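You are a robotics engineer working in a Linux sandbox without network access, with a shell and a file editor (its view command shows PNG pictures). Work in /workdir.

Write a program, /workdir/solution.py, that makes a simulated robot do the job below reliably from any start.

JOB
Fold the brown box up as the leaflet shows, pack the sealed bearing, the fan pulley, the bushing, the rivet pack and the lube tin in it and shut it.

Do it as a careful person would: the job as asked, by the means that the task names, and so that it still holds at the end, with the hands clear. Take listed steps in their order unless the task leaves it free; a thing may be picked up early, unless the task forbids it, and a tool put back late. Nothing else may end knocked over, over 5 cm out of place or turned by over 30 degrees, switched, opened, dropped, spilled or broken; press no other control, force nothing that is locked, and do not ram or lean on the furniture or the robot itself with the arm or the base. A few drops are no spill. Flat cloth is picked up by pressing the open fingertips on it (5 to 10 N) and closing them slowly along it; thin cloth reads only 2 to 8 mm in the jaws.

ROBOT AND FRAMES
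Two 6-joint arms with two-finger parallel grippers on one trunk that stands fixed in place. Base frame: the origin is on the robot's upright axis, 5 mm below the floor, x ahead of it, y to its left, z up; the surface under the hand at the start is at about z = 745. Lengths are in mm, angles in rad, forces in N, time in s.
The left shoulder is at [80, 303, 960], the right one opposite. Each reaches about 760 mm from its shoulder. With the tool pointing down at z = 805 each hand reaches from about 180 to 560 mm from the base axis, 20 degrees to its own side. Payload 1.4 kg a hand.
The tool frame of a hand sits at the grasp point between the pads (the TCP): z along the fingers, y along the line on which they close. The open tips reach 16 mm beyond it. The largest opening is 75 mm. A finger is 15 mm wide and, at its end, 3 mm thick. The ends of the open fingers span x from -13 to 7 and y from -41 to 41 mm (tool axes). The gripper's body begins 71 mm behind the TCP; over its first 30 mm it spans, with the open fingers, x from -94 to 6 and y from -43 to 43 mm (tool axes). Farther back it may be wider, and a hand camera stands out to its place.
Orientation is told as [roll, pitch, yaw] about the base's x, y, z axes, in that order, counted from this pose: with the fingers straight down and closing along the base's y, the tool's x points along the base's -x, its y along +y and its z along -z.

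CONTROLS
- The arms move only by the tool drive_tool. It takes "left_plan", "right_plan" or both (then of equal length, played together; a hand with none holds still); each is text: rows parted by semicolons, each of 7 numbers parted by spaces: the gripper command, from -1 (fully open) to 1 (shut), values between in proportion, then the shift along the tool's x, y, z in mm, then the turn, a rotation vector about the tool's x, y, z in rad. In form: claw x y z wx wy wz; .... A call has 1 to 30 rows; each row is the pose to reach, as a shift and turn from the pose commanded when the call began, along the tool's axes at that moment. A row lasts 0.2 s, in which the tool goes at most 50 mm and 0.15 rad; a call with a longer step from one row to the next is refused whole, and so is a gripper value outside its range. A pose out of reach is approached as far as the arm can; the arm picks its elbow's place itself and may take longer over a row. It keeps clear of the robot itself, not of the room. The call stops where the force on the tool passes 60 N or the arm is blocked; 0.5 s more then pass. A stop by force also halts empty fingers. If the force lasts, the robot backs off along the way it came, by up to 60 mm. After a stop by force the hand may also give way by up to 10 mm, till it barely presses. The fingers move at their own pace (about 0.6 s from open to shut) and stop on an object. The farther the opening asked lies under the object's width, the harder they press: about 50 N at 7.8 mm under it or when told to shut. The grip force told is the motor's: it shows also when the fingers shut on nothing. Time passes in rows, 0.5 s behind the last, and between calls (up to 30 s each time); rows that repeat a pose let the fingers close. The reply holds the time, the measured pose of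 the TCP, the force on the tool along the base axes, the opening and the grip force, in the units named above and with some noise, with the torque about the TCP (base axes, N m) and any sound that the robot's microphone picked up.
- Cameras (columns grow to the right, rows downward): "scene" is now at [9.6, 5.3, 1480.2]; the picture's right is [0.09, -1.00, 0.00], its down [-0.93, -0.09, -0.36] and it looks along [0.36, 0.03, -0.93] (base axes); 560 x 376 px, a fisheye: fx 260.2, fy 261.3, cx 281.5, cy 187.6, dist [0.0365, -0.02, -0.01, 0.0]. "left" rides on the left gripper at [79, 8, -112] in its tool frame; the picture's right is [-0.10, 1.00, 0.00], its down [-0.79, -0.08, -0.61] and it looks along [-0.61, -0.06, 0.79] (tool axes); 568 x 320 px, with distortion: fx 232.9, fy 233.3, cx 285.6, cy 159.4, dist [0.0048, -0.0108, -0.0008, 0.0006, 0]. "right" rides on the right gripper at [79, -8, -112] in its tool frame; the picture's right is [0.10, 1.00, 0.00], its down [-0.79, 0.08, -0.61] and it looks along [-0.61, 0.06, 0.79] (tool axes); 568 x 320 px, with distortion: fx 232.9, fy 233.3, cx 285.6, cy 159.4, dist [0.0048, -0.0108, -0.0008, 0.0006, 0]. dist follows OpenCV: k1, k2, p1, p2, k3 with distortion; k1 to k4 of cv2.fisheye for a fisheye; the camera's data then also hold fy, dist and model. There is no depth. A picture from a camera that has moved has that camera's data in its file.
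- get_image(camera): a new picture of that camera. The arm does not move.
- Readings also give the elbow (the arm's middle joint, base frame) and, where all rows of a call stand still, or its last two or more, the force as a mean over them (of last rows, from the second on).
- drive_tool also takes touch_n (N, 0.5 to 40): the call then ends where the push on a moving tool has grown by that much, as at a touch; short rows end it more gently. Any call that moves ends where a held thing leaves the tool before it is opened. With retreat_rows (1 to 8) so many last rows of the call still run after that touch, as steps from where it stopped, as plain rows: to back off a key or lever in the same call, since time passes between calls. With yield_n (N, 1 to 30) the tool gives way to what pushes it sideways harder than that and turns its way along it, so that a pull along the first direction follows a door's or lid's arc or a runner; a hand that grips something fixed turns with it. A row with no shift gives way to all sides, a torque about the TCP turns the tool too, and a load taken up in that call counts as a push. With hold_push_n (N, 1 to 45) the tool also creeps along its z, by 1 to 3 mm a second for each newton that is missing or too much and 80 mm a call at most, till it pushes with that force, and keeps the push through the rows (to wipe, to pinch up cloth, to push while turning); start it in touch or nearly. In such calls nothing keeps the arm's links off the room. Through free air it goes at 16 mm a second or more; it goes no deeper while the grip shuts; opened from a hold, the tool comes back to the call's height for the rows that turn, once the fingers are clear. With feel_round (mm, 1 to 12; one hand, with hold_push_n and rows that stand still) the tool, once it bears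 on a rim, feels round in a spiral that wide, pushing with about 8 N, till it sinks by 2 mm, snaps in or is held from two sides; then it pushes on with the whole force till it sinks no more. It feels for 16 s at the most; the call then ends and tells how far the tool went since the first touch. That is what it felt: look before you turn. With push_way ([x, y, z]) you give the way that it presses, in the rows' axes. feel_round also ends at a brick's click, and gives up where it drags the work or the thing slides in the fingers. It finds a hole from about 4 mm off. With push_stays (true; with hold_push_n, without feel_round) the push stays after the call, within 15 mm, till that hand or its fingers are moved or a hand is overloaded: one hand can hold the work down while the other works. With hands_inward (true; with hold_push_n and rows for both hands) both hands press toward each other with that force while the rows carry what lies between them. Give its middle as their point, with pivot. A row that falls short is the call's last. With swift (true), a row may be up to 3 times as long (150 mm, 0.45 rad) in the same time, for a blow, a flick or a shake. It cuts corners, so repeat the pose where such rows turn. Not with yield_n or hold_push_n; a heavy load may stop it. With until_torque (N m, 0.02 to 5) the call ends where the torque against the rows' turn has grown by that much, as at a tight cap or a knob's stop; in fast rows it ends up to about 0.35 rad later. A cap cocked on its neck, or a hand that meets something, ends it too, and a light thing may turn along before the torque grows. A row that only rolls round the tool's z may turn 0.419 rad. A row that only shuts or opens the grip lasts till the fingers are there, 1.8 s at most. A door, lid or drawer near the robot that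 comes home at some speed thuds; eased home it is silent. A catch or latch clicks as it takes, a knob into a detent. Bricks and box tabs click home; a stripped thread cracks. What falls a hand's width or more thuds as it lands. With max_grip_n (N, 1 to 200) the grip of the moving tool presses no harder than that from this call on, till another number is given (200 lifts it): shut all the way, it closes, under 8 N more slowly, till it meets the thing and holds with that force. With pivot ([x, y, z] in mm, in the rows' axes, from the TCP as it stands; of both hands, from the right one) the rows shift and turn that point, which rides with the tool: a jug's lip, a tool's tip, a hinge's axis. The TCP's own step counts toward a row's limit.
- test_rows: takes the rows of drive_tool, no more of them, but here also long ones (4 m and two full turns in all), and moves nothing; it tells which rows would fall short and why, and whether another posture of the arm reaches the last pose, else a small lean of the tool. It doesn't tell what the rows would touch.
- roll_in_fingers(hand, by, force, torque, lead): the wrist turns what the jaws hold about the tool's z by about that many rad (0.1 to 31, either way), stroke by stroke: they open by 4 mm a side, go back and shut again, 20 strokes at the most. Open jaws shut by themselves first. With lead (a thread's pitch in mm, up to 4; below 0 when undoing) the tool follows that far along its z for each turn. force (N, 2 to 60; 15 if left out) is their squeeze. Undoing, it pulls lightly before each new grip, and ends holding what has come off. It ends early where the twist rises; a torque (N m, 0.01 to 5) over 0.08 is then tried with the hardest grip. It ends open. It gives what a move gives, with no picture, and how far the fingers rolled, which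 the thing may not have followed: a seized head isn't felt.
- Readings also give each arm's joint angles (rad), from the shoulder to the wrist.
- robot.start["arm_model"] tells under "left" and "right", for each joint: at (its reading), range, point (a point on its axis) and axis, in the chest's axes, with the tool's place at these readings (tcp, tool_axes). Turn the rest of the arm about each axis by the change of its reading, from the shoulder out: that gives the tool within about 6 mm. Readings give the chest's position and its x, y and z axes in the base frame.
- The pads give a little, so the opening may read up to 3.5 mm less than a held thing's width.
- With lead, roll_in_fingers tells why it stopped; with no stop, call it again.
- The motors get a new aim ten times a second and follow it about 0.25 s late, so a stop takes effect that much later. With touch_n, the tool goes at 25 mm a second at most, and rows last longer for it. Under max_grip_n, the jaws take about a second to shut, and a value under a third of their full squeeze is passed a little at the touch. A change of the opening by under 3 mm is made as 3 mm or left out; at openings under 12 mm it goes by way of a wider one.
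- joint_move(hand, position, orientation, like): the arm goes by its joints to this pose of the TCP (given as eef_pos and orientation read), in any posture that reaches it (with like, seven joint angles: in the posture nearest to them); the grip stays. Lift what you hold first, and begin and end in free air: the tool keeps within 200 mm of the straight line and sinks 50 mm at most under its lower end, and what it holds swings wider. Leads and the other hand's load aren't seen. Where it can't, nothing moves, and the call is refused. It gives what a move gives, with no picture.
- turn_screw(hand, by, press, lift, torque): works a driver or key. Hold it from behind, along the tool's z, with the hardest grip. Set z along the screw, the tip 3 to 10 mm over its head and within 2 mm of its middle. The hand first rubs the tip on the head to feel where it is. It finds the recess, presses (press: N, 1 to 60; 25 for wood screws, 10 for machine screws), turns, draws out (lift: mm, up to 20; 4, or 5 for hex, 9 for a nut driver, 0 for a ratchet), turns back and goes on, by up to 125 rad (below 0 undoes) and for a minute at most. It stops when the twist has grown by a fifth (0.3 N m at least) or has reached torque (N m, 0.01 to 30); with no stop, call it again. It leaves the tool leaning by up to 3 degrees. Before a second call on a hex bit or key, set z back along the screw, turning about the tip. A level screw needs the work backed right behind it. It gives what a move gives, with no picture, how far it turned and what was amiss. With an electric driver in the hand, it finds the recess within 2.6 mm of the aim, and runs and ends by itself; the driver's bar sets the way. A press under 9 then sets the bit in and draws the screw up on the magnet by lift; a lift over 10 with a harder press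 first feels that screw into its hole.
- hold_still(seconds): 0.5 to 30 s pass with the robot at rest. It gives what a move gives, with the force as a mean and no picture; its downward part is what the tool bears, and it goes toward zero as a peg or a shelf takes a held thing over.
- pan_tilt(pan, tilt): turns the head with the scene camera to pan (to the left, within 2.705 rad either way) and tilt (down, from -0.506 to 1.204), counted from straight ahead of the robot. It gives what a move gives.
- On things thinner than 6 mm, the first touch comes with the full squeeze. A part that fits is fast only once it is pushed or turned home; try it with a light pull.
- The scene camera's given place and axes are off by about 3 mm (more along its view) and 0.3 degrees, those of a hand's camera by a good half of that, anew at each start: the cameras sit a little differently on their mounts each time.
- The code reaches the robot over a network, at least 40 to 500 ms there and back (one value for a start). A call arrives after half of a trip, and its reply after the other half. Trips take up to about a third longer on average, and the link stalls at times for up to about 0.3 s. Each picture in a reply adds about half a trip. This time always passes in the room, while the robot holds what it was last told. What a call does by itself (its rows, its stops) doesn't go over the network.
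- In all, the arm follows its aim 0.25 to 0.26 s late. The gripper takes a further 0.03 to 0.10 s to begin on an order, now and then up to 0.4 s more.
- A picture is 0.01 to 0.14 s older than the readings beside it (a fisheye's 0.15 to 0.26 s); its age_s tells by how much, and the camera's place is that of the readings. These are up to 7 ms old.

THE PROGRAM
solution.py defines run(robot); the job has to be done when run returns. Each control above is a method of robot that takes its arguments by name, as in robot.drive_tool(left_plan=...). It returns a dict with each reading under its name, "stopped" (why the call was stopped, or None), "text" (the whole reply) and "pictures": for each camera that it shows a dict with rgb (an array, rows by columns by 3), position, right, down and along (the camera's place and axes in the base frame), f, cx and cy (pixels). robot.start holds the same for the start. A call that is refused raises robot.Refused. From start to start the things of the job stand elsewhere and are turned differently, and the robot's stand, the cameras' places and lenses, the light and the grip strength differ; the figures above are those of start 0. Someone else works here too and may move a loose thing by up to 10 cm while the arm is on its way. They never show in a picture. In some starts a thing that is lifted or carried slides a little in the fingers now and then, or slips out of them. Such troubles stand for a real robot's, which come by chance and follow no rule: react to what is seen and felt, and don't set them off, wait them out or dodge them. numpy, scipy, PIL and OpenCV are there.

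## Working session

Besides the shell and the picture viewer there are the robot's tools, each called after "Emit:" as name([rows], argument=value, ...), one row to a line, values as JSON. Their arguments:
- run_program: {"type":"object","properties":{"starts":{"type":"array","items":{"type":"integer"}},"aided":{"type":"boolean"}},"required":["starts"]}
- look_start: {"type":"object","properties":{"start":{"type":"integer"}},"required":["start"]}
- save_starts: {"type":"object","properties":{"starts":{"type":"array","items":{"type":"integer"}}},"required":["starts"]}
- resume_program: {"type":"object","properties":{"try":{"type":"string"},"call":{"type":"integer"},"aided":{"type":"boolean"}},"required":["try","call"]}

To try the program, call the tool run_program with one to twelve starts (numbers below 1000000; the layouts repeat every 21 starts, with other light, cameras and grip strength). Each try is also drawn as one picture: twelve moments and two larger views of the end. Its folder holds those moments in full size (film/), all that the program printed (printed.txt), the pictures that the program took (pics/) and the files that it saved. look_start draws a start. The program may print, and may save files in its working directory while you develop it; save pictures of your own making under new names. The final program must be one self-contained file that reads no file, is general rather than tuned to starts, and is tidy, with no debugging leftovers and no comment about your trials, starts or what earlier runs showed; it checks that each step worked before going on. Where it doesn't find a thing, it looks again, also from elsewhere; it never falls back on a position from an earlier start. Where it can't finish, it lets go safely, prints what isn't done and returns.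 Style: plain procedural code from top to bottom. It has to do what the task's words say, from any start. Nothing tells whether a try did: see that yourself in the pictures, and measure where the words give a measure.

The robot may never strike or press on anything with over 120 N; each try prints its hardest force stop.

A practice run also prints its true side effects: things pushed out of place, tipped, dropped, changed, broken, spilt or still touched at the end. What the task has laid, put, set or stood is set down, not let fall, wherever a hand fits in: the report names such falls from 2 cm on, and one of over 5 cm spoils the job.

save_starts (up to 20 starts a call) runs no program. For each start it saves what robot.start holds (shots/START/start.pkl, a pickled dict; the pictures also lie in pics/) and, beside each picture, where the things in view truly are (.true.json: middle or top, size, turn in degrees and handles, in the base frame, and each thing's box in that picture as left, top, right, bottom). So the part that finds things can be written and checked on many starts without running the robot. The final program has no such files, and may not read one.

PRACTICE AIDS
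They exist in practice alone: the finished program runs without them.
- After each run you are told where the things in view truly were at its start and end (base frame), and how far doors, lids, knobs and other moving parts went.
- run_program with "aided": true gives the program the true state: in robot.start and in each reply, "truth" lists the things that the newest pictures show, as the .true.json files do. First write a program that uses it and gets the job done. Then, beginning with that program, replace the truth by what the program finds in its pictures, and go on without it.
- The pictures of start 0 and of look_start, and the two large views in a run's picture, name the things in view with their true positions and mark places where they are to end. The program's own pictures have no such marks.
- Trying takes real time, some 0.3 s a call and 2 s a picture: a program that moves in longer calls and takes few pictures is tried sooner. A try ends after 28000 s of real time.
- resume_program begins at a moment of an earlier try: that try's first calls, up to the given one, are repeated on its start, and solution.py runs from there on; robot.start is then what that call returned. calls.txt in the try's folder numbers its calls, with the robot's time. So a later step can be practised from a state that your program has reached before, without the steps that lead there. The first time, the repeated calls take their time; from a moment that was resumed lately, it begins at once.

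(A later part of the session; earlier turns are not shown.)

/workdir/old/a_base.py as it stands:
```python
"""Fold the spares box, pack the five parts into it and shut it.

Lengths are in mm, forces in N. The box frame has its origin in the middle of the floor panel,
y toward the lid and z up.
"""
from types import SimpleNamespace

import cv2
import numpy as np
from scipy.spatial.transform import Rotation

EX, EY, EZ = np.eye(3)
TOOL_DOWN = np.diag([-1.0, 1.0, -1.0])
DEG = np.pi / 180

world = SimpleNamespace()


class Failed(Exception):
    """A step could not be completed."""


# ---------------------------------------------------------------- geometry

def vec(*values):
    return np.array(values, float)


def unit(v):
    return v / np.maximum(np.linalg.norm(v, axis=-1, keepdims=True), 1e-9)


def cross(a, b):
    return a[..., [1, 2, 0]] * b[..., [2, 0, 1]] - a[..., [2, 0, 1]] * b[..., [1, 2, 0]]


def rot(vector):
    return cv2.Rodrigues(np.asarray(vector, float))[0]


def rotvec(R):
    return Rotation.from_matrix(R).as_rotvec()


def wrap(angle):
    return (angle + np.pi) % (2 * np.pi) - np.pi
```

```bash
cd /workdir && cat src/a_base.py src/b_arm.py src/c_box.py
```

```text
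"""Fold the spares box, pack the five parts into it and shut it.

Lengths are in mm, forces in N, angles in rad. The box frame has its origin in the middle of the
floor panel, y toward the lid and z up. Most geometry functions also take stacks of their arguments.
"""
import re
from itertools import product
from types import SimpleNamespace

import cv2
import numpy as np
from scipy.spatial.transform import Rotation

EX, EY, EZ = np.eye(3)
TOOL_DOWN = np.diag([-1.0, 1.0, -1.0])
DEG = np.pi / 180

world = SimpleNamespace()


class Failed(Exception):
    """A step could not be completed."""


# ---------------------------------------------------------------- geometry

def vec(*values):
    return np.array(values, float)


def norm(v):
    return np.sqrt(dot(v, v))


def dot(a, b):
    return (a * b).sum(-1)


def unit(v):
    return v / np.maximum(norm(v), 1e-9)[..., None]


def cross(a, b):
    return a[..., [1, 2, 0]] * b[..., [2, 0, 1]] - a[..., [2, 0, 1]] * b[..., [1, 2, 0]]


def apply(R, v):
    return (R @ v[..., None])[..., 0]


def inverse(R):
    return np.swapaxes(R, -1, -2)


def blend(a, b, angle):
    """The direction that lies at this angle from a toward b."""
    return np.cos(angle)[..., None] * a + np.sin(angle)[..., None] * b


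def rot(vector):
    angle = norm(vector)[..., None, None]
    K = cross(np.eye(3), unit(vector)[..., None, :])
    return np.eye(3) + np.sin(angle) * K + (1 - np.cos(angle)) * (K @ K)


def turn(axis, angle):
    return rot(axis * np.asarray(angle)[..., None])


def rotvec(R):
    return Rotation.from_matrix(R).as_rotvec()


def wrap(angle):
    return (angle + np.pi) % (2 * np.pi) - np.pi


# ---------------------------------------------------------------- arm model

JOINTS = [0, 1, 3, 4, 5, 6]
SHOULDER = vec(60, 300, 0)                              # the left one, from the chest
SHOULDER_OUT, UPPER_ARM, FOREARM, FOREARM_BEND, WRIST = 20, 264, 252.2, 0.2402, 74
WRIST_TO_TCP = vec(44, 0, 166.3)
LINK_MASS = vec(0.1, 1.4, 1.0, 0.45, 0.35, 0.9)
STIFFNESS = vec(80, 80, 80, 10, 10, 10)                 # N m per rad of command lead
FRICTION = vec(7, 5, 9, 13, 17, 12) * 1e-3              # lead that sets an unloaded joint moving
LOAD_FRICTION = vec(2, 2.4, 2.2, 12, 12, 12) * 1e-3     # more lead per N m of load
LASH_TORQUE = vec(0.3, 0.3, 0.3, 0.1, 0.1, 0.1)
NO_FORCE = np.zeros(6)                                  # a force, and the tool point it acts at

# An arm's calibration: joint zeros, flex, backlash, shoulder shift and tilt, camera mount.
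ZERO, FLEX, LASH, SHIFT, TILT, MOUNT = (slice(0, 6), slice(6, 12), slice(12, 18), slice(18, 21),
                                        slice(21, 24), slice(24, 30))
CAL_MEAN = np.r_[np.zeros(6), -1e-3 * vec(1, 1, 1, 5, 5, 5), np.full(6, -1e-3), np.zeros(12)]
CAL_SPREAD = np.r_[vec(20, 20, 20, 45, 45, 45) * 1e-3, vec(0.5, 0.5, 0.6, 3, 3, 3) * 1e-3,
                   np.full(6, 1e-3), 12, 10, 8, 0.015, 0.015, 1e-4, 1.8, 1.8, 2.0, np.full(3, 0.004)]


def make_arm(start, hand, first_index):
    side = 1 if hand == "left" else -1
    arm = SimpleNamespace(
        hand=hand, side=side, cal=slice(first_index, first_index + len(CAL_MEAN)),
        shoulder=np.array(start["chest position"]) + SHOULDER * [1, side, 1],
        limits=np.array(start["arm_model"][hand]["range"])[JOINTS],
        extra=np.zeros((2, 6)), gap=75.0, way=np.zeros(6), load=None, load_size=0.0)
    read_arm(arm, start)
    arm.command = arm.q.copy()
    return arm


def chain(arm, q):
    """Nominal tool position and axes, joint points and joint axes."""
    q1, q2, q3, q4, q5, q6 = np.moveaxis(q, -1, 0)
    out, across = blend(EX, EY, -arm.side * q1), blend(EY, -EX, -arm.side * q1)
    shoulder = arm.shoulder + SHOULDER_OUT * out
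    elbow = shoulder + UPPER_ARM * blend(EZ, out, q2)
    wrist = elbow + FOREARM * blend(EZ, out, q2 + q3 - FOREARM_BEND)
    ahead = blend(EZ, out, q2 + q3 + q4)
    under = cross(across, ahead)
    hand = wrist + WRIST * ahead
    z = blend(ahead, across, arm.side * (q5 - np.pi / 2))
    x = blend(under, cross(z, under), -arm.side * q6)
    R = np.stack([x, cross(z, x), z], -1)
    points = np.stack([arm.shoulder + 0 * out, shoulder, elbow, wrist, hand, hand], -2)
    axes = np.stack([0 * out - arm.side * EZ, across, across, across, -arm.side * under,
                     -arm.side * z], -2)
    return hand + R @ WRIST_TO_TCP, R, points, axes


def solve_joints(arm, p, R):
    """Nominal inverse kinematics; a pose beyond the reach gives an elbow bent the wrong way."""
    hand = p - R @ WRIST_TO_TCP - arm.shoulder
    heading = np.arctan2(hand[..., 1], hand[..., 0])
    out, across = blend(EX, EY, heading), blend(EY, -EX, heading)
    x, z = R[..., 0], R[..., 2]
    slope = np.pi - np.arctan2(dot(z, out), -z[..., 2])
    ahead = blend(EZ, out, slope)
    under = cross(across, ahead)
    wrist = hand - WRIST * ahead - SHOULDER_OUT * out
    cosine = (dot(wrist, wrist) - UPPER_ARM ** 2 - FOREARM ** 2) / (2 * UPPER_ARM * FOREARM)
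    bend = np.arccos(np.minimum(cosine, 1)) - np.maximum(cosine - 1, 0)
    q2 = np.arctan2(dot(wrist, out), wrist[..., 2]) \
        - np.arctan2(FOREARM * np.sin(bend), UPPER_ARM + FOREARM * np.cos(bend))
    q3 = bend + FOREARM_BEND
    return np.stack([-arm.side * heading, q2, q3, slope - q2 - q3,
                     np.pi / 2 + arm.side * np.arcsin(np.clip(dot(z, across), -1, 1)),
                     -arm.side * np.arctan2(dot(x, cross(z, under)), dot(x, under))], -1)


def joint_loads(arm, q, force=NO_FORCE):
    """Motor torques that bear the arm's weight, and those that exert a force at the fingertips."""
    p, R, points, axes = chain(arm, q)
    centres = (points[..., [1, 1, 2, 4, 5, 5], :] + points[..., [1, 2, 3, 4, 5, 5], :]) / 2
    centres[..., 5, :] += R @ vec(12, 0, 45)
    outer = np.triu(np.ones((6, 6))) * LINK_MASS
    weight = 9.81e-3 * cross(axes, outer @ centres - outer.sum(1)[:, None] * points)[..., 2]
    contact = (p + apply(R, force[..., 3:]))[..., None, :]
    return weight, 1e-3 * dot(cross(axes, contact - points), force[..., None, :3])


def strain(arm, q, push):
    """How near a push comes to the command lead at which the robot takes the arm for blocked."""
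    lead = push / STIFFNESS
    return np.maximum(np.abs(lead).max(-1) / 0.29, norm(chain(arm, q + lead)[0] - chain(arm, q)[0]) / 160)


def joint_error(cal, torque):
    """True minus read joint angles."""
    return cal[..., ZERO] + cal[..., FLEX] * torque + cal[..., LASH] * np.tanh(torque / LASH_TORQUE)


def true_chain(arm, q, cal=None):
    """Tool position, tool axes and joint points in the room, for true joint angles."""
    cal = world.x[arm.cal] if cal is None else cal
    p, R, points, _ = chain(arm, q)
    tilt, origin = rot(cal[..., TILT]), arm.shoulder + cal[..., SHIFT]
    return (apply(tilt, p - arm.shoulder) + origin, tilt @ R,
            (points - arm.shoulder) @ inverse(tilt) + origin[..., None, :])


def true_joints_for(arm, p, R):
    cal = world.x[arm.cal]
    back = rot(-cal[TILT])
    return solve_joints(arm, apply(back, p - cal[SHIFT] - arm.shoulder) + arm.shoulder, back @ R)


def motor_torque(arm):
    return joint_loads(arm, arm.q)[0] + STIFFNESS * (arm.command - arm.q)


def true_joints(arm):
    return arm.q + joint_error(world.x[arm.cal], motor_torque(arm))


def tool_pose(arm):
    return true_chain(arm, true_joints(arm))[:2]


def tool_point(arm, point):
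    p, R = tool_pose(arm)
    return p + R @ point


def read_arm(arm, reply):
    arm.read_p = np.array(reply[arm.hand + "_eef_pos"])
    arm.read_R = Rotation.from_euler("xyz", reply[arm.hand + "_orientation"]).as_matrix() @ TOOL_DOWN
    arm.q = solve_joints(arm, arm.read_p, arm.read_R)
    arm.read_gap = reply[arm.hand + "_finger_gap"]
    arm.read_grip = reply[arm.hand + "_grip_force"]


# ---------------------------------------------------------------- box model

CARD = 3.0


def panel(name, parent, hinge, outward, outline):
    outline = np.c_[outline, np.zeros(len(outline))]
    if cross(outline, np.roll(outline, -1, 0))[:, 2].sum() < 0:
        outline = outline[::-1]
    hinge = vec(*hinge, 0)
    return SimpleNamespace(name=name, parent=parent, hinge=hinge, outward=outward, outline=outline,
                           axis=cross(outward, EZ), width=((outline - hinge) @ outward).max())


def blank_panels():
    """The panels of the flat blank, each after the one that it hangs on."""
    def whole(*half):
        return list(half) + [(-x, y) for x, y in half[::-1]]

    panels = [
        panel("floor", None, (0, 0), EY, whole((101.5, -91.5), (101.5, 91.5))),
        panel("front wall", "floor", (0, -91.5), -EY, whole((103, -91.5), (103, -139.5))),
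        panel("wall top", "front wall", (0, -139.5), -EY, whole((99.5, -139.5), (99.5, -146.4))),
        panel("inner wall", "wall top", (0, -146.4), -EY, whole((99.5, -146.4), (98, -192.7))),
        panel("back wall", "floor", (0, 91.5), EY, whole((101, 91.5), (101, 139.6))),
        panel("lid", "back wall", (0, 139.6), EY, whole((96.5, 139.6), (96.5, 312.6))),
        panel("flap", "lid", (0, 312.6), EY, whole((90.5, 312.6), (79, 352.5)))]
    for side, sign in (("left", -1), ("right", 1)):
        for name, parent, hinge, outward, outline in (
                ("side", "floor", (101.5, 0), EX,
                 [(101.5, -88.2), (149.6, -88.2), (149.6, 88.2), (101.5, 88.2)]),
                ("front ear", side + " side", (127, -88.2), -EY,
                 [(105.5, -88.2), (105.5, -146), (139, -146), (148.7, -127), (148.7, -88.2)]),
                ("back ear", side + " side", (126, 88.2), EY,
                 [(104.5, 88.2), (104.5, 144), (138, 144), (147.3, 125), (147.3, 88.2)]),
                ("wing", "lid", (96.5, 240), EX,
                 [(96.5, 145), (108, 151), (121, 163), (135.5, 190), (135.5, 292), (96.5, 307)])):
            panels.append(panel(side + " " + name, parent, vec(*hinge) * [sign, 1],
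                                outward * [sign, 1, 1], np.array(outline) * [sign, 1]))
    for index, item in enumerate(panels):
        item.index = index
    return {item.name: item for item in panels}


PANELS = blank_panels()

# The estimated state: both arms' calibration, the head camera's error, and the box's pose,
# its size against the drawing and its crease angles.
HEAD, BOX, SIZE, CREASES = slice(60, 66), slice(66, 70), 70, slice(71, 71 + len(PANELS))


def crease(name):
    """Where a panel's angle is kept in the state."""
    return CREASES.start + PANELS[name].index


def box_pose(x=None):
    x = world.x if x is None else x
    return x[..., BOX][..., :3], turn(EZ, x[..., BOX][..., 3])


def box_point(*point):
    origin, R = box_pose()
    return origin + world.x[SIZE] * R @ vec(*point)


def panel_frames(x):
    """For each panel, the shift and turn that take it from the flat blank to its place."""
    frames = {"floor": box_pose(x)}
    for item in list(PANELS.values())[1:]:
        shift, R = frames[item.parent]
        turned = R @ turn(item.axis, x[..., crease(item.name)])
        frames[item.name] = shift + x[..., SIZE, None] * ((R - turned) @ item.hinge), turned
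    return frames


def hinge_frame(name, x=None):
    """A crease's middle and axis, the direction of its panel when flat, and the parent's normal."""
    item = PANELS[name]
    shift, R = panel_frames(world.x if x is None else x)[item.parent]
    return shift + world.x[SIZE] * R @ item.hinge, R @ item.axis, R @ item.outward, R[:, 2]


def panel_point(name, point, x=None):
    """Where a point of the flat blank is now."""
    shift, R = panel_frames(world.x if x is None else x)[name]
    return shift + world.x[SIZE] * R @ point


def with_angles(angles):
    x = world.x.copy()
    for name, angle in angles.items():
        x[crease(name)] = angle
    return x
```

```bash
cd /workdir && cat src/d_room.py src/e_move.py
```

```text
# ---------------------------------------------------------------- clearance

# Balls that cover a finger (y counted from its pad) and the rest of a hand, in the tool frame.
FINGER_BALLS = vec((1, 2, 11, 5), (1, 5, -8, 6), (-20, 5, -10, 6), (-2, 9, -32, 9), (-22, 9, -32, 9),
                   (-44, 9, -35, 9), (-6, 17, -60, 13), (-44, 17, -60, 13), (-80, 17, -66, 13))
HAND_BALLS = vec(*[(x, y, -89, 20) for x in (-13, -44, -75) for y in (-24, 24)],
                 (-44, 0, -122, 35), (12, 0, -125, 18), (48, 0, -125, 14), (88, 0, -120, 26))
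LINK_BALLS = [(4, 4, 0, 38), (3, 4, 0.5, 38), (3, 3, 0, 42), (2, 3, 0.75, 48), (2, 3, 0.5, 55),
              (2, 3, 0.25, 55), (2, 2, 0, 55), (1, 2, 0.6, 50)]
FINGER_COUNT = 2 * len(FINGER_BALLS)
BALL_RADII = np.r_[FINGER_BALLS[:, 3], FINGER_BALLS[:, 3], HAND_BALLS[:, 3], vec(*LINK_BALLS)[:, 3]]
# The robot keeps its two arms' commanded poses about this far apart; it does not count the cameras.
GUARD_RADII = BALL_RADII + np.r_[np.full(FINGER_COUNT + 8, 8), -80, -80, 10, 10, 10, 25, 30, 30, 25, 10]


def block(centre, half, R=np.eye(3), pad=0.0):
    return np.r_[centre, half, pad, R.ravel()]


BODY_BLOCKS = [block((0, 0, 700), (160, 400, 193), pad=15), block((0, 0, 1200), (60, 70, 400), pad=20)]


def arm_balls(arm, q, gap):
    p, R, points = true_chain(arm, q)
    finger = FINGER_BALLS[:, :3] + EY * (gap + 0 * q[..., 0])[..., None, None] / 2
    hand = np.concatenate([finger, finger * [1, -1, 1], 0 * finger[..., :1, :] + HAND_BALLS[:, :3]], -2)
    links = np.stack([points[..., a, :] * (1 - t) + points[..., b, :] * t for a, b, t, _ in LINK_BALLS], -2)
    return np.concatenate([hand @ inverse(R) + p[..., None, :], links], -2)


def card_blocks(but=()):
    blocks = []
    for name, (shift, R) in panel_frames(world.x).items():
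        outline = world.x[SIZE] * PANELS[name].outline
        low, high = outline.min(0), outline.max(0)
        if name not in but:
            blocks.append(block(shift + R @ (low + high) / 2, (high - low + CARD * EZ) / 2, R))
    return blocks


def flat_panels():
    return [name for name, (_, R) in panel_frames(world.x).items() if R[2, 2] > 0.99]


def table_height():
    return world.x[BOX][2] - CARD / 2


def table_block():
    return block((0, 0, table_height() - 200), (2000, 2000, 200))


def part_blocks(but=None):
    return [block(part.centre, part.size / 2, turn(EZ, part.yaw))
            for part in world.parts.values() if part is not but]


def fixed_blocks():
    return BODY_BLOCKS + world.furniture


def other(arm):
    return world.arms[arm is world.arms[0]]


def arm_blocks(arm, q=None):
    """An arm as an obstacle, with the margin that the robot keeps between its two arms."""
    balls = arm_balls(arm, true_joints(arm) if q is None else q, arm.gap)
    return [block(centre, (0, 0, 0), pad=radius + 15) for centre, radius in zip(balls, BALL_RADII)]


def guard_blocks(arm, q, gap, force):
    balls = arm_balls(arm, q + joint_loads(arm, q, force)[1] / STIFFNESS, gap)
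    return [block(centre, (0, 0, 0), pad=radius) for centre, radius in zip(balls, GUARD_RADII)]


def distance(points, blocks):
    """How far each point is from the nearest block."""
    nearest = np.full(points.shape[:-1], 1e4)
    for item in blocks:
        over = np.abs((points - item[:3]) @ item[7:].reshape(3, 3)) - item[3:6]
        outside = np.maximum(over, 0)
        depth = np.minimum(np.maximum(np.maximum(over[..., 0], over[..., 1]), over[..., 2]), 0)
        nearest = np.minimum(nearest, np.sqrt(np.einsum("...i,...i", outside, outside)) + depth - item[6])
    return nearest


def clearance(arm, q, gap, blocks, touched=()):
    """The least room around an arm. Its fingers may meet the touched blocks."""
    balls = arm_balls(arm, q, gap)
    room = distance(balls, blocks)
    room[..., FINGER_COUNT:] = np.minimum(room[..., FINGER_COUNT:],
                                          distance(balls[..., FINGER_COUNT:, :], touched))
    return (room - BALL_RADII).min(-1)


def joint_margin(arm, q):
    """The least angle left to a joint's stop; 150 mm of spare reach count as one rad."""
    read = q - world.x[arm.cal][ZERO]
    low = np.maximum(arm.limits[:, 0], [-2, -2, 0, -2, 0.15, -3])
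    high = np.minimum(arm.limits[:, 1], [2, 3, 3, 2, np.pi - 0.15, 3])
    bend = q[..., 2] - FOREARM_BEND
    spare = (UPPER_ARM + FOREARM) * bend * np.abs(bend) / 8
    return np.minimum(np.minimum(read - low, high - read).min(-1), spare / 150)


def stack(paths):
    """Paths of equal length as arrays of positions, axes, gaps and forces."""
    return [np.array([[point[k] for point in path] for path in paths], float) for k in range(4)]


def rate(arm, keys, costs, blocks, touched, guarded, keep=60):
    """Rate stacked key poses by their room at the joints and around the arm; under 0 is unusable."""
    p, R, gap, force = keys
    q = true_joints_for(arm, p, R)
    ease = (joint_margin(arm, q).min(-1) - 0.05) / 0.2
    ease[np.abs(np.diff(q, axis=-2)).max((-1, -2), initial=0) > 2.2] = -1
    rating = np.full(ease.shape, -1.0)
    order = np.argsort(costs - np.minimum(ease, 1), kind="stable")
    order = order[ease[order] > 0]
    for first in range(0, len(order), keep):
        some = order[first:first + keep]
        if rating.max() >= min(ease[some[0]], 1) - costs[some[0]] + 2:
            break
        push = joint_loads(arm, q[some], force[some])[1]
        aim = q[some] + push / STIFFNESS
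        worst = np.minimum.reduce([
            (1.25 - strain(arm, q[some], push).max(-1)) / 0.25,
            ease[some], (joint_margin(arm, aim).min(-1) - 0.04) / 0.15,
            (clearance(arm, q[some], gap[some], blocks, touched).min(-1) - 2) / 20,
            clearance(arm, aim, gap[some], BODY_BLOCKS).min(-1) / 10])
        apart = (distance(arm_balls(arm, aim, gap[some]), guarded) - GUARD_RADII).min((-1, -2))
        merit = np.minimum(worst, 1) + np.minimum(apart / 40 - 1, 0) - costs[some]
        rating[some] = np.where(worst > 0, np.maximum(merit + 2, 0.01), -1)
    return rating


def ranked(options, keys_of, cost_of, arms=None, blocks=(), touched=None, guarded=(), count=1):
    """Each arm's best (rating, arm, option) for a motion whose key poses depend on the option."""
    keys, costs = stack([keys_of(*option) for option in options]), vec(*[cost_of(*o) for o in options])
    touched = (card_blocks() if touched is None else touched) + [table_block()]
    found = []
    for arm in arms or world.arms:
        rating = rate(arm, keys, costs, fixed_blocks() + list(blocks), touched, guarded)
        found += [(rating[k], arm, options[k]) for k in np.argsort(-rating)[:count] if rating[k] > 0]
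    return sorted(found, key=lambda item: -item[0])


def choose(what, *arguments, **options):
    found = ranked(*arguments, **options)
    if not found:
        raise Failed("no arm has room to " + what)
    log("choose", what, found[0][1].hand, np.round(found[0][2], 2).tolist(), round(found[0][0] - 2, 2))  # DEV
    return found[0][1:]


# ---------------------------------------------------------------- motion

REST_JOINTS = vec(-0.15, -0.45, 2.25, 1.25, np.pi / 2, 0)


def call(name, **arguments):
    reply = getattr(world.robot, name)(**arguments)
    if "left_eef_pos" in reply:
        for arm in world.arms:
            read_arm(arm, reply)
    world.clicks += str(reply.get("heard")).count("click")
    world.last = reply  # DEV
    note_truth(reply)  # DEV
    [log("HEARD", line) for line in reply["text"].split("\n") if re.search("sound|hear|click|thud", line)]  # DEV
    return reply


def friction_lead(arm, load, way):
    """How far the command has to run ahead for each joint to move the given way."""
    learnt = np.where(way > 0, arm.extra[0], arm.extra[1])
    return way * (FRICTION + LOAD_FRICTION * np.abs(load)) + learnt


def plan_commands(arm, joints, gaps, forces):
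    """Joint commands that allow for friction, sag and the force to be exerted."""
    at, way, run, ways = true_joints(arm), arm.way, np.zeros(6), []
    for q in joints:
        moving = np.abs(q - at) > 0.0015
        run = np.where(moving, np.where(np.sign(q - at) == way, run, 0) + np.abs(q - at), run)
        way = np.where(moving, np.sign(q - at), way)
        at = np.where(moving, q, at)
        ways.append(way)
    weight, push = joint_loads(arm, joints, forces)
    push = push / np.maximum(strain(arm, joints, push), 1)[:, None]
    lead = friction_lead(arm, weight + push, np.array(ways)) + push / STIFFNESS
    read = joints - joint_error(world.x[arm.cal], weight + STIFFNESS * lead)
    low = np.maximum(arm.limits[:, 0] + 0.01, [-3, -3, FOREARM_BEND + 0.1, -3, 0, -3])
    commands = np.c_[np.clip(read + lead, low, arm.limits[:, 1] - 0.01), gaps]
    return SimpleNamespace(commands=commands, way=way, run=run, read=read[-1])


def send_rows(arms, commands, **options):
    """Play joint commands (rows by arms by 7) in one call; returns how many of them were played."""
    plans = {}
    for k, arm in enumerate(arms):
        (p0, R0), (p, R) = chain(arm, arm.command)[:2], chain(arm, commands[:, k, :6])[:2]
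        rows = np.c_[np.clip(1 - commands[:, k, 6] / 37.5, -1, 1), (p - p0) @ R0, rotvec(R0.T @ R)]
        plans[arm.hand + "_plan"] = ";".join(" ".join("%.5f" % v for v in row) for row in rows)
    reply = call("drive_tool", **plans, **options)
    why = reply["stopped"] or " ".join(key for key in reply if "out of reach" in key)
    row = re.search(r"stopped in row (\d+)", why)
    played = min(int(row[1]), len(commands)) if row else len(commands)
    for k, arm in enumerate(arms):
        arm.command, arm.gap = commands[played - 1, k, :6], commands[played - 1, k, 6]
    if why:
        log("CUT", why, [reply[key] for key in reply if "out of reach" in key])  # DEV
        reply = call("hold_still", seconds=1)
        for arm in arms:
            recover_command(arm, reply)
        if reply["stopped"] and ("left the tool" not in why or any(arm.load for arm in arms)):
            raise Failed("a move was cut short: " + why)
    return played


def recover_command(arm, reply):
    """After a stop, work out the pose that the robot now aims at from the force that it reads."""
    p, _, points, axes = chain(arm, arm.q)
    torque = 1e-3 * cross(axes, p - points) @ reply[arm.hand + "_contact_force"] \
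        + axes @ reply[arm.hand + "_wrist_torque"]
    arm.command, arm.in_step = arm.q - torque / STIFFNESS, False
    arm.aim = here(arm)


def send_commands(arms, commands, **options):
    """Play joint commands, with as many rows between them and in as many calls as it takes."""
    while len(commands):
        knots = np.concatenate([[[np.r_[arm.command, arm.gap] for arm in arms]], commands])
        size = np.abs(np.diff(knots[..., :6], axis=0)).max((1, 2)) / 0.2
        for k, arm in enumerate(arms):
            p, R = chain(arm, knots[:, k, :6])[:2]
            size = np.maximum.reduce([size, norm(np.diff(p, axis=0)) / 47,
                                      norm(rotvec(inverse(R[:-1]) @ R[1:])) / 0.142])
        rows = np.concatenate([np.linspace(a, b, int(s) + 2)[1:] for a, b, s in zip(knots, knots[1:], size)])
        commands = rows[send_rows(arms, rows[:30], **options):]


def play_joints(tracks, hold=0, free=False, **options):
    """Follow (arm, joints, gaps, forces) tracks together. Free moves also teach the joint friction."""
    arms = [track[0] for track in tracks]
    plans = [plan_commands(*track) for track in tracks]
    rows = np.arange(max(len(plan.commands) for plan in plans) + hold)
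    send_commands(arms, np.stack([plan.commands.take(rows, 0, mode="clip") for plan in plans], 1), **options)
    for arm, plan in zip(arms, plans):
        arm.way = plan.way
        if free and arm.in_step:
            change = 0.4 * np.clip(plan.read - arm.q, -0.02, 0.02) * (plan.run > 0.03)
            arm.extra = arm.extra + [change * (plan.way > 0), change * (plan.way < 0)]


def track(arm, path):
    p, R, gaps, forces = (values[0] for values in stack([path]))
    joints = true_joints_for(arm, p, R)
    if joint_margin(arm, joints).min() < -0.2:
        raise Failed("a pose is out of the %s arm's reach" % arm.hand)
    return arm, joints, gaps, forces


def play(arm, path, **options):
    """Follow a path of (position, axes, gap, force) points, one every 0.2 s."""
    play_joints([track(arm, path)], **options)
    arm.aim = path[-1]


def place(point, R, tool, gap, force=np.zeros(3)):
    """The path point that has this point of the tool at that point of the room."""
    return point - R @ tool, R, gap, np.r_[force, tool]


def between(start, end, count):
    turning = rotvec(end[1] @ start[1].T)
    return [(start[0] + (end[0] - start[0]) * t, rot(turning * t) @ start[1],
             start[2] + (end[2] - start[2]) * t, start[3] + (end[3] - start[3]) * t)
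            for t in np.arange(1, count + 1) / count]


def through(start, points, step):
    """A path from a start (left out) through the points, in steps of about this length."""
    path = [start]
    for end in points:
        last = path[-1]
        size = max(norm(end[0] - last[0]), 80 * norm(rotvec(end[1] @ last[1].T))) / step
        path += between(last, end, int(max(size, norm(end[3][:3] - last[3][:3]) / 9)) + 1)
    return path[1:]


def here(arm):
    return (*tool_pose(arm), arm.gap, NO_FORCE)


def shifted(point, shift, gap=None):
    return point[0] + shift, point[1], point[2] if gap is None else gap, np.r_[0, 0, 0, point[3][3:]]


def move(arm, *points, step=15.0, **options):
    play(arm, through(arm.aim, points, step), **options)


def grip(arm, gap, force):
    """Work the fingers alone; returns the opening that they come to."""
    rows = np.array([[np.r_[arm.command, gap]]] * 5)
    rows[0, 0, 5] -= 0.008 * (arm.way[5] or 1)          # a row that moves does not wait for the jaws
    send_rows([arm], rows, max_grip_n=force)
    arm.aim = (*arm.aim[:2], gap, arm.aim[3])
    return arm.read_gap


def joint_line(knots, step):
    return np.concatenate([np.linspace(a, b, int(np.abs(b - a).max() / step) + 2)[1:]
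                           for a, b in zip(knots, knots[1:])])


def find_route(arm, start, goal, gap, blocks):
    """Joint-space corners of a clear route; near its ends it may pass as close as they lie."""
    ends = np.array([start, goal])
    room, tips = clearance(arm, ends, gap, blocks), true_chain(arm, ends)[0]

    def clear(a, b):
        q = joint_line([a, b], 0.04)
        away = norm(true_chain(arm, q)[0][:, None] - tips)
        wanted = np.minimum((np.minimum(room, 12) - 4 + 0.2 * away).min(1), 25 + arm.load_size)
        return (clearance(arm, q, gap, blocks) > wanted).all()

    if clear(start, goal):
        return [start, goal]
    lifts = [np.zeros(6), vec(0, -0.2, 0.05, 0.1, 0, 0), vec(0, -0.45, 0.15, 0.15, 0, 0)]
    firsts, lasts = ([q for q in (np.clip(end + lift, *(arm.limits + [0.15, -0.15]).T) for lift in lifts)
                      if clear(end, q)] for end in ends)
    random = np.random.default_rng(0)
    for spread in (0, 0.2, 0.4, 0.7):
        vias = start + (goal - start) * random.uniform(0.2, 0.8, (60, 1)) \
            + spread * (random.normal(size=(60, 6)) - [0, 1.2, 0, 0, 0, 0])
        vias = vias[(joint_margin(arm, vias) > 0.1) & (clearance(arm, vias, gap, blocks) > 30)]
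        middles = [[q] for q in sorted(vias, key=lambda q: norm(q - ends).sum())[:12]] if spread else [[]]
        for middle, first, last in product(middles, firsts, lasts):
            knots = [first] + middle + [last]
            if all(clear(a, b) for a, b in zip(knots, knots[1:])):
                return [start] + knots + [goal]
    raise Failed("the %s arm has no clear route" % arm.hand)


def travel_joints(arm, goal, gap=None):
    gap = arm.gap if gap is None else gap
    route = find_route(arm, true_joints(arm), goal, max(gap, arm.read_gap), everything_but(arm))
    joints = joint_line(route, 0.01)
    p, R = true_chain(arm, joints)[:2]
    steps = np.maximum.reduce([norm(np.diff(p, axis=0)) / 40, np.abs(np.diff(joints, axis=0)).max(1) / 0.16,
                               norm(np.diff(R, axis=0).reshape(-1, 9)) / 0.17])
    rows = np.r_[np.nonzero(np.diff(np.floor(np.r_[0, np.cumsum(steps)] + 0.5)))[0], -1]
    play_joints([(arm, joints[rows], np.full(len(rows), gap), NO_FORCE)], hold=1, free=True)
    arm.aim = (p[-1], R[-1], gap, NO_FORCE)


def travel(arm, point):
    """Go to a point in free air by a clear route."""
    travel_joints(arm, true_joints_for(arm, *point[:2]), point[2])


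def at_rest(arm):
    return np.abs(true_joints(arm) - REST_JOINTS).max() < 0.15


def rest(arm):
    if not at_rest(arm):
        travel_joints(arm, REST_JOINTS)
    if not arm.in_step:
        take_control(arm)


def take_control(arm):
    """Make the robot's own idea of the commanded pose known, by commanding the present one."""
    p, R = arm.read_p + 5 * EZ, arm.read_R
    call("joint_move", hand=arm.hand, position=p.tolist(),
         orientation=Rotation.from_matrix(R @ TOOL_DOWN).as_euler("xyz").tolist())
    arm.command, arm.in_step = solve_joints(arm, p, R), True
    arm.aim = here(arm)
```

```bash
cd /workdir && cat src/f_see.py src/g_look.py
```

```text
# ---------------------------------------------------------------- cameras

# Corners of a finger (y counted from its pad) and of the gripper's body, in the tool frame.
FINGER_CORNERS = vec((7, 0, 16), (7, 3.5, 16), (-7, 0, 16), (-7, 3.5, 16), (-57, 0, -32), (-57, 19, -32),
                     (7, 13, -15), (7, 0, -60), (7, 29, -60), (-90, 0, -62), (-90, 30, -62))
TIP_CORNERS = vec((5.4, 0.6, 16), (5.4, 3, 16), (-5, 0.6, 16), (6.5, 0.6, -4), (6.5, 8, -4), (-25, 0.6, -4))
BODY_CORNERS = vec(*product((6, -94), (-44, 44), (-69, -100)))
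VIEW_SPREAD = vec(0.4, 0.4, 0.4, 1e-3, 1e-3, 1e-3)      # what the model misses of a single view


def camera_axes(picture):
    return Rotation.from_matrix(np.array([picture[k] for k in ("right", "down", "along")]).T).as_matrix()


def make_view(picture, arm=None):
    colour = cv2.GaussianBlur(picture["rgb"].astype(np.float32), (0, 0), 0.6) + 4
    view = SimpleNamespace(
        picture=picture, arm=arm, colour=colour, position=np.array(picture["position"]),
        axes=camera_axes(picture), hidden=np.zeros(colour.shape[:2], np.float32),
        warmth=(colour[..., 0] - colour[..., 2]) / (colour[..., 0] + colour[..., 2]))
    view.balls = np.vstack([np.c_[arm_balls(item, true_joints(item), item.read_gap), BALL_RADII + 8]
                            for item in world.arms if item is not arm])
    if arm:
        R = view.axes @ arm.camera[1].T
        view.q = solve_joints(arm, view.position - R @ arm.camera[0], R)
        view.torque = joint_loads(arm, view.q)[0] + STIFFNESS * (arm.command - view.q)
        view.gap = arm.read_gap
        finger = FINGER_CORNERS + EY * view.gap / 2
        for corners in (finger, finger * [1, -1, 1], BODY_CORNERS):
            pixels = lens(picture, (corners - arm.camera[0]) @ arm.camera[1])
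            cv2.fillConvexPoly(view.hidden, cv2.convexHull(np.int32(pixels)), 1)
        view.hidden = cv2.dilate(view.hidden, np.ones((11, 11)))
    return view


def take_view(arm=None):
    name = arm.hand if arm else "scene"
    world.robot.note = snapshot()  # DEV
    return make_view(call("get_image", camera=name)["pictures"][name], arm)


def lens(picture, local):
    """Pixels of points given in a camera's axes."""
    k = picture["dist"]
    if picture["model"] == "fisheye":
        radius = np.maximum(norm(local[..., :2]), 1e-9)
        angle = np.arctan2(radius, local[..., 2])
        flat = local[..., :2] * (angle * np.polyval([*k[::-1], 1], angle ** 2) / radius)[..., None]
    else:
        flat = local[..., :2] / np.maximum(local[..., 2], 0.4 * norm(local))[..., None]
        square, skew = dot(flat, flat)[..., None], vec(k[3], k[2])
        flat = flat * (np.polyval([k[4], k[1], k[0], 1], square) + 2 * dot(flat, skew)[..., None]) \
            + square * skew
    return flat * [picture["f"], picture["fy"]] + [picture["cx"], picture["cy"]]


def camera_pose(view, x, error=np.zeros(6)):
    """A camera's true place and axes."""
    if view.arm:
        cal = x[..., view.arm.cal]
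        p, R, _ = true_chain(view.arm, view.q + joint_error(cal, view.torque), cal)
        p, R, error = p + R @ view.arm.camera[0], R @ view.arm.camera[1], error + cal[..., MOUNT]
    else:
        p, R, error = view.position, view.axes, error + x[..., HEAD]
    return p + apply(R, error[..., :3]), R @ rot(error[..., 3:])


def project(view, points, pose=None):
    p, R = pose or camera_pose(view, world.x)
    return lens(view.picture, (points - p[..., None, :]) @ R)


def sample(image, pixels, outside=0.0):
    """Image values at pixel places of any shape."""
    flat = np.float32(pixels).reshape(-1, 2)
    rows = np.resize(flat, (len(flat) // 4096 + 1, 4096, 2))
    values = cv2.remap(image, rows, None, cv2.INTER_LINEAR, borderValue=[outside] * 3)
    return values.reshape(-1, *image.shape[2:])[:len(flat)].reshape(pixels.shape[:-1] + image.shape[2:])


def behind_balls(origin, points, balls):
    rays, offsets = unit(points - origin), balls[:, :3] - origin
    along = rays @ offsets.T
    return ((dot(offsets, offsets) - along ** 2 < balls[:, 3] ** 2) & (along > 0)
            & (along < norm(points - origin)[..., None] + balls[:, 3])).any(-1)


# ---------------------------------------------------------------- following the card

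def edge_points():
    """Points along the outlines of all panels: place, outward direction and panel number."""
    found = []
    for item in PANELS.values():
        for a, b in zip(item.outline, np.roll(item.outline, -1, 0)):
            count = int((norm(b - a) - 3) / 5)
            for t in (np.arange(count) - (count - 1) / 2) * 5:
                point = (a + b) / 2 + t * unit(b - a)
                on_tab = point[1] < -192 and 36 < abs(point[0]) < 77
                if not on_tab:
                    found.append(np.r_[point, cross(unit(b - a), EZ), item.index])
    found = np.array(found)
    return found[:, :3], found[:, 3:6], found[:, 6].astype(int)


EDGE_POINTS, EDGE_OUTWARD, EDGE_PANEL = edge_points()


def card_points(x, points, panels):
    frames = list(panel_frames(x).values())
    shift, R = np.stack([f[0] for f in frames], -2), np.stack([f[1] for f in frames], -3)
    return shift[..., panels, :] + x[..., SIZE, None, None] * apply(R[..., panels, :, :], points)


def first_panel(origin, points, x):
    """The number of the panel that the ray through each point meets first, or -1."""
    nearest, number = np.full(len(points), np.inf), np.full(len(points), -1)
    for name, (shift, R) in panel_frames(x).items():
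        outline = x[SIZE] * PANELS[name].outline
        start, rays = (origin - shift) @ R, (points - origin) @ R
        depth = -start[2] / (rays[:, 2] + 1e-9)
        outward = cross(np.roll(outline, -1, 0) - outline, EZ)
        met = ((start + depth[:, None] * rays) @ outward.T <= dot(outline, outward)).all(1) \
            & (depth > 0) & (depth < nearest)
        nearest[met], number[met] = depth[met], PANELS[name].index
    return number


def visible_edges(view, x, pose):
    """The edge points that a view shows, with their pixels, normals and what lies beyond them."""
    origin = pose[0]
    middle, outward, normal = card_points(x, EDGE_POINTS + np.array([0 * EDGE_OUTWARD, EDGE_OUTWARD,
                                                                     0 * EDGE_OUTWARD + EZ]), EDGE_PANEL)
    outward, normal, ray = outward - middle, normal - middle, unit(middle - origin)
    away = unit(cross(ray, cross(outward, normal))) * np.sign(dot(ray, normal))[:, None]
    face = CARD / 2 * np.sign(dot(away, normal))[:, None]
    points = middle + face * normal
    pixels = project(view, points, pose)
    tangent = project(view, points + cross(outward, normal), pose) - pixels
    across = unit(tangent[:, ::-1] * [1, -1])
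    across *= np.sign(dot(across, project(view, points + away, pose) - pixels))[:, None]
    margin = (1.5 + 2.5 * norm(middle - origin) / view.picture["f"])[:, None] * away
    inner, outer, farther = (first_panel(origin, middle + k * margin, x) for k in (-0.7, 0.7, 1.6))
    balls = np.vstack([view.balls] + [np.r_[part.centre, norm(part.size) / 2] for part in world.parts.values()])
    seen = (inner == EDGE_PANEL) & (outer == farther) & (sample(view.hidden, pixels, 1) == 0) \
        & ~behind_balls(origin, points, balls)
    return SimpleNamespace(points=(EDGE_POINTS + face * EZ)[seen], panel=EDGE_PANEL[seen],
                           pixels=pixels[seen], across=across[seen], beyond=outer[seen])


def find_edges(view, edges, reach):
    """How many pixels outside each expected edge the picture shows one; NaN where it shows none."""
    steps = np.arange(-reach.max() - 3, reach.max() + 3.01, 0.5)
    spots = edges.pixels[:, None] + steps[:, None] * edges.across[:, None]
    warmth, red, hidden = sample(view.warmth, spots), sample(view.colour[..., 0], spots), \
        sample(view.hidden, spots, 1) > 0
    usable = ~hidden[:, :-8] & ~hidden[:, 8:] & (np.abs(steps[4:-4]) <= reach[:, None] + 1)
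    drop = warmth[:, :-8] - warmth[:, 8:]
    rim = usable & (drop > 0.15) & (warmth[:, :-8] > 0.08) & (edges.beyond < 0)[:, None]
    score = np.maximum(red[:, 2:-6] - red[:, 6:-2], 0) * rim
    best = np.clip(score.argmax(1), 1, score.shape[1] - 2)
    before, peak, after = (score[np.arange(len(best)), best + k] for k in (-1, 0, 1))
    offset = steps[best + 4] + 0.25 * (before - after) / np.minimum(before - 2 * peak + after, -1e-6)
    return np.where((peak > 4) & (peak >= np.maximum(before, after)) & (before * after > 0), offset, np.nan)


def fit_view(view):
    """Correct the state by the card edges in a view; returns the share of them that fit."""
    size = len(world.x)
    prior = np.diag(np.r_[np.zeros(size), VIEW_SPREAD ** 2])
    prior[:size, :size] = world.spread
    nudge = np.diag(0.01 * np.sqrt(prior.diagonal()) + 1e-7)
    start, change = np.r_[world.x, np.zeros(6)], np.zeros(size + 6)
    for limit in (32, 32, 20, 14, 8, 5, 3, 3):
        x = start + change
        edges = visible_edges(view, x[:size], camera_pose(view, x[:size], x[size:]))
        if len(edges.panel) < 15:
            return 0.0
        moved = project(view, card_points(x + nudge, edges.points, edges.panel),
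                        camera_pose(view, x + nudge, (x + nudge)[:, size:]))
        slope = dot(moved - edges.pixels, edges.across).T / nudge.diagonal()
        reach = np.clip(3 * np.sqrt(dot(slope @ prior, slope)), 3, limit)
        offset = find_edges(view, edges, reach)
        found = np.isfinite(offset)
        slope, scale = slope[found], reach[found] / 5
        wanted = offset[found] + slope @ change
        for _ in range(5):
            weight = 1 / (scale ** 2 + (wanted - slope @ change) ** 2) / 8
            gain = np.linalg.solve(np.eye(size + 6) + prior @ (slope.T * weight) @ slope, prior)
            change = gain @ (slope.T * weight) @ wanted
    fitting = np.abs(wanted - slope @ change) < 1.2
    share = fitting.sum() / max((edges.beyond < 0).sum(), 30)
    view.edges, view.offset = edges, offset  # DEV
    if share > 0.35 and fitting.mean() > 0.7:
        world.x, world.spread = (start + change)[:size], (gain + gain.T)[:size, :size] / 2
        return share
    return 0.0


def find_fingertips(views):
    """How many pixels off their expected places the fingertips are in these views, and how surely."""
    view, arm = views[0], views[0].arm
    image = np.mean([np.log(item.colour.sum(-1)) for item in views], 0)
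    found = []
    for side in (1, -1):
        corners = (TIP_CORNERS + EY * view.gap / 2) * [1, side, 1]
        pixels = lens(view.picture, (corners - arm.camera[0]) @ arm.camera[1])
        shape = np.ones((96, 96), np.float32)
        cv2.fillConvexPoly(shape, cv2.convexHull(np.int32(64 * (pixels - pixels[0]) + 760)), 0, shift=4)
        grid = np.stack(np.meshgrid(*[(np.arange(176) - 87.5) / 4] * 2), -1)
        match = cv2.matchTemplate(sample(image, pixels[0] + grid),
                                  cv2.GaussianBlur(shape, (0, 0), 4)[12:-12, 12:-12], cv2.TM_CCOEFF_NORMED)
        _, quality, _, best = cv2.minMaxLoc(match)
        found.append((corners[0], pixels[0] + (np.array(best) - 52) / 4, quality))
    return found


def fit_fingertips(views):
    """Correct a hand camera's mount by where it sees its own fingertips."""
    arm, picture = views[0].arm, views[0].picture
    for corner, pixel, quality in find_fingertips(views):
        if quality > 0.8:
            error = (world.x + np.vstack([0 * world.x, 1e-5 * np.eye(len(world.x))]))[:, arm.cal][:, MOUNT]
            local = apply(rot(-error[:, 3:]), (corner - arm.camera[0]) @ arm.camera[1] - error[:, :3])
            expected = lens(picture, local)
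            correct((expected[1:] - expected[0]).T / 1e-5, pixel - expected[0], 0.5)


def correct(slope, surprise, noise):
    """One Kalman step."""
    gain = world.spread @ slope.T @ np.linalg.inv(slope @ world.spread @ slope.T + noise ** 2 * np.eye(len(slope)))
    world.x = world.x + gain @ surprise
    world.spread = world.spread - gain @ slope @ world.spread


def loosen(where, spread):
    """Allow for a change in a part of the state."""
    index = np.arange(len(world.x))[where]
    world.spread[index, index] += np.square(spread)


def begin(robot):
    world.robot, world.parts, world.furniture, world.clicks = robot, {}, [], 0
    world.arms = [make_arm(robot.start, "left", 0), make_arm(robot.start, "right", len(CAL_MEAN))]
    world.x = np.r_[CAL_MEAN, CAL_MEAN, np.zeros(6), 430, 0, 744, 0, 1, np.zeros(len(PANELS))]
    world.spread = np.diag(np.r_[CAL_SPREAD, CAL_SPREAD, 3, 3, 4, np.full(3, 0.005), 8, 8, 8, 0.04, 0.015,
                                 np.full(len(PANELS), 1e-3)] ** 2)
    for arm in world.arms:
        picture = robot.start["pictures"][arm.hand]
        arm.camera = (picture["position"] - arm.read_p) @ arm.read_R, arm.read_R.T @ camera_axes(picture)
    world.open_view = {arm.hand: make_view(robot.start["pictures"][arm.hand], arm) for arm in world.arms}


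# ---------------------------------------------------------------- looking

def hand_axes(closing, pitch=0.0, down=-EZ):
    """Tool axes with the jaws along a direction and the body leaning toward the camera's side."""
    z = blend(down, -cross(closing, down), pitch)
    return np.stack([cross(closing, z), closing + 0 * z, z], -1)


def everything_but(arm):
    return fixed_blocks() + card_blocks() + part_blocks(arm.load) + [table_block()] + arm_blocks(other(arm))


def viewpoints(arm, targets, low, high, room):
    """Postures in free air near some points, with the share of these that the hand camera sees."""
    random = np.random.default_rng(1)
    count = 1500
    p = random.choice(targets, count) + random.uniform([-90, -90, low], [90, 90, high], (count, 3))
    R = rot(random.uniform(-0.6, 0.6, (count, 3)) * [1, 1, 0]) \
        @ hand_axes(blend(EY, -EX, random.uniform(-2.2, 2.2, count)), np.full(count, 0.25))
    q = true_joints_for(arm, p, R)
    good = np.nonzero(joint_margin(arm, q) > 0.15)[0]
    good = good[clearance(arm, q[good], 75.0, everything_but(arm)) > room]
    local = ((targets - p[good, None]) @ R[good] - arm.camera[0]) @ arm.camera[1]
    blank = world.open_view[arm.hand]
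    seen = (sample(blank.hidden, lens(blank.picture, local), 1) == 0) & (local[..., 2] > 0.5 * norm(local))
    return q[good], seen.mean(1)


def calibrate(arm, count=8):
    """Find an arm's errors from views of the flat blank in postures as unlike as can be."""
    rim = (np.abs(EDGE_POINTS[:, 0]) > 130) | (np.abs(EDGE_POINTS[:, 1] - 80) > 270)
    targets = card_points(world.x, EDGE_POINTS[rim][::4], EDGE_PANEL[rim][::4])
    views, visited = [], []
    while len(views) < count:
        if len(visited) > 2 * count:
            raise Failed("the %s camera does not show the blank" % arm.hand)
        q, seen = viewpoints(arm, targets, 50, 170, 35 if len(views) > 1 else 75)
        if not len(q):
            break
        novelty = np.min([norm((q - before) * [2, 2, 1.5, 1, 1, 0.6]) for before in visited] or [1], 0)
        visited.append(q[np.argmax(novelty * np.minimum(seen, 0.4 if len(views) > 1 else 1))])
        travel_joints(arm, visited[-1], 75.0)
        view = take_view(arm)
        if fit_view(view):
            views.append(view)
    rest(arm)
    return views


def calibrate_arms():
    before = world.spread.copy()
    scene = take_view()
    fit_view(scene)
    taken = [calibrate(arm) for arm in world.arms]
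    world.spread = before
    fit_view(scene)
    for views in filter(None, taken):
        fit_fingertips(views)
        log("cal", [round(fit_view(view), 2) for view in views])  # DEV


def box_may_have_moved(distance=6.0):
    loosen(BOX, vec(distance, distance, 0, distance / 150))


def glance(arm=None):
    view = take_view(arm)
    share = fit_view(view)
    compare(arm, share)  # DEV
    return share
```

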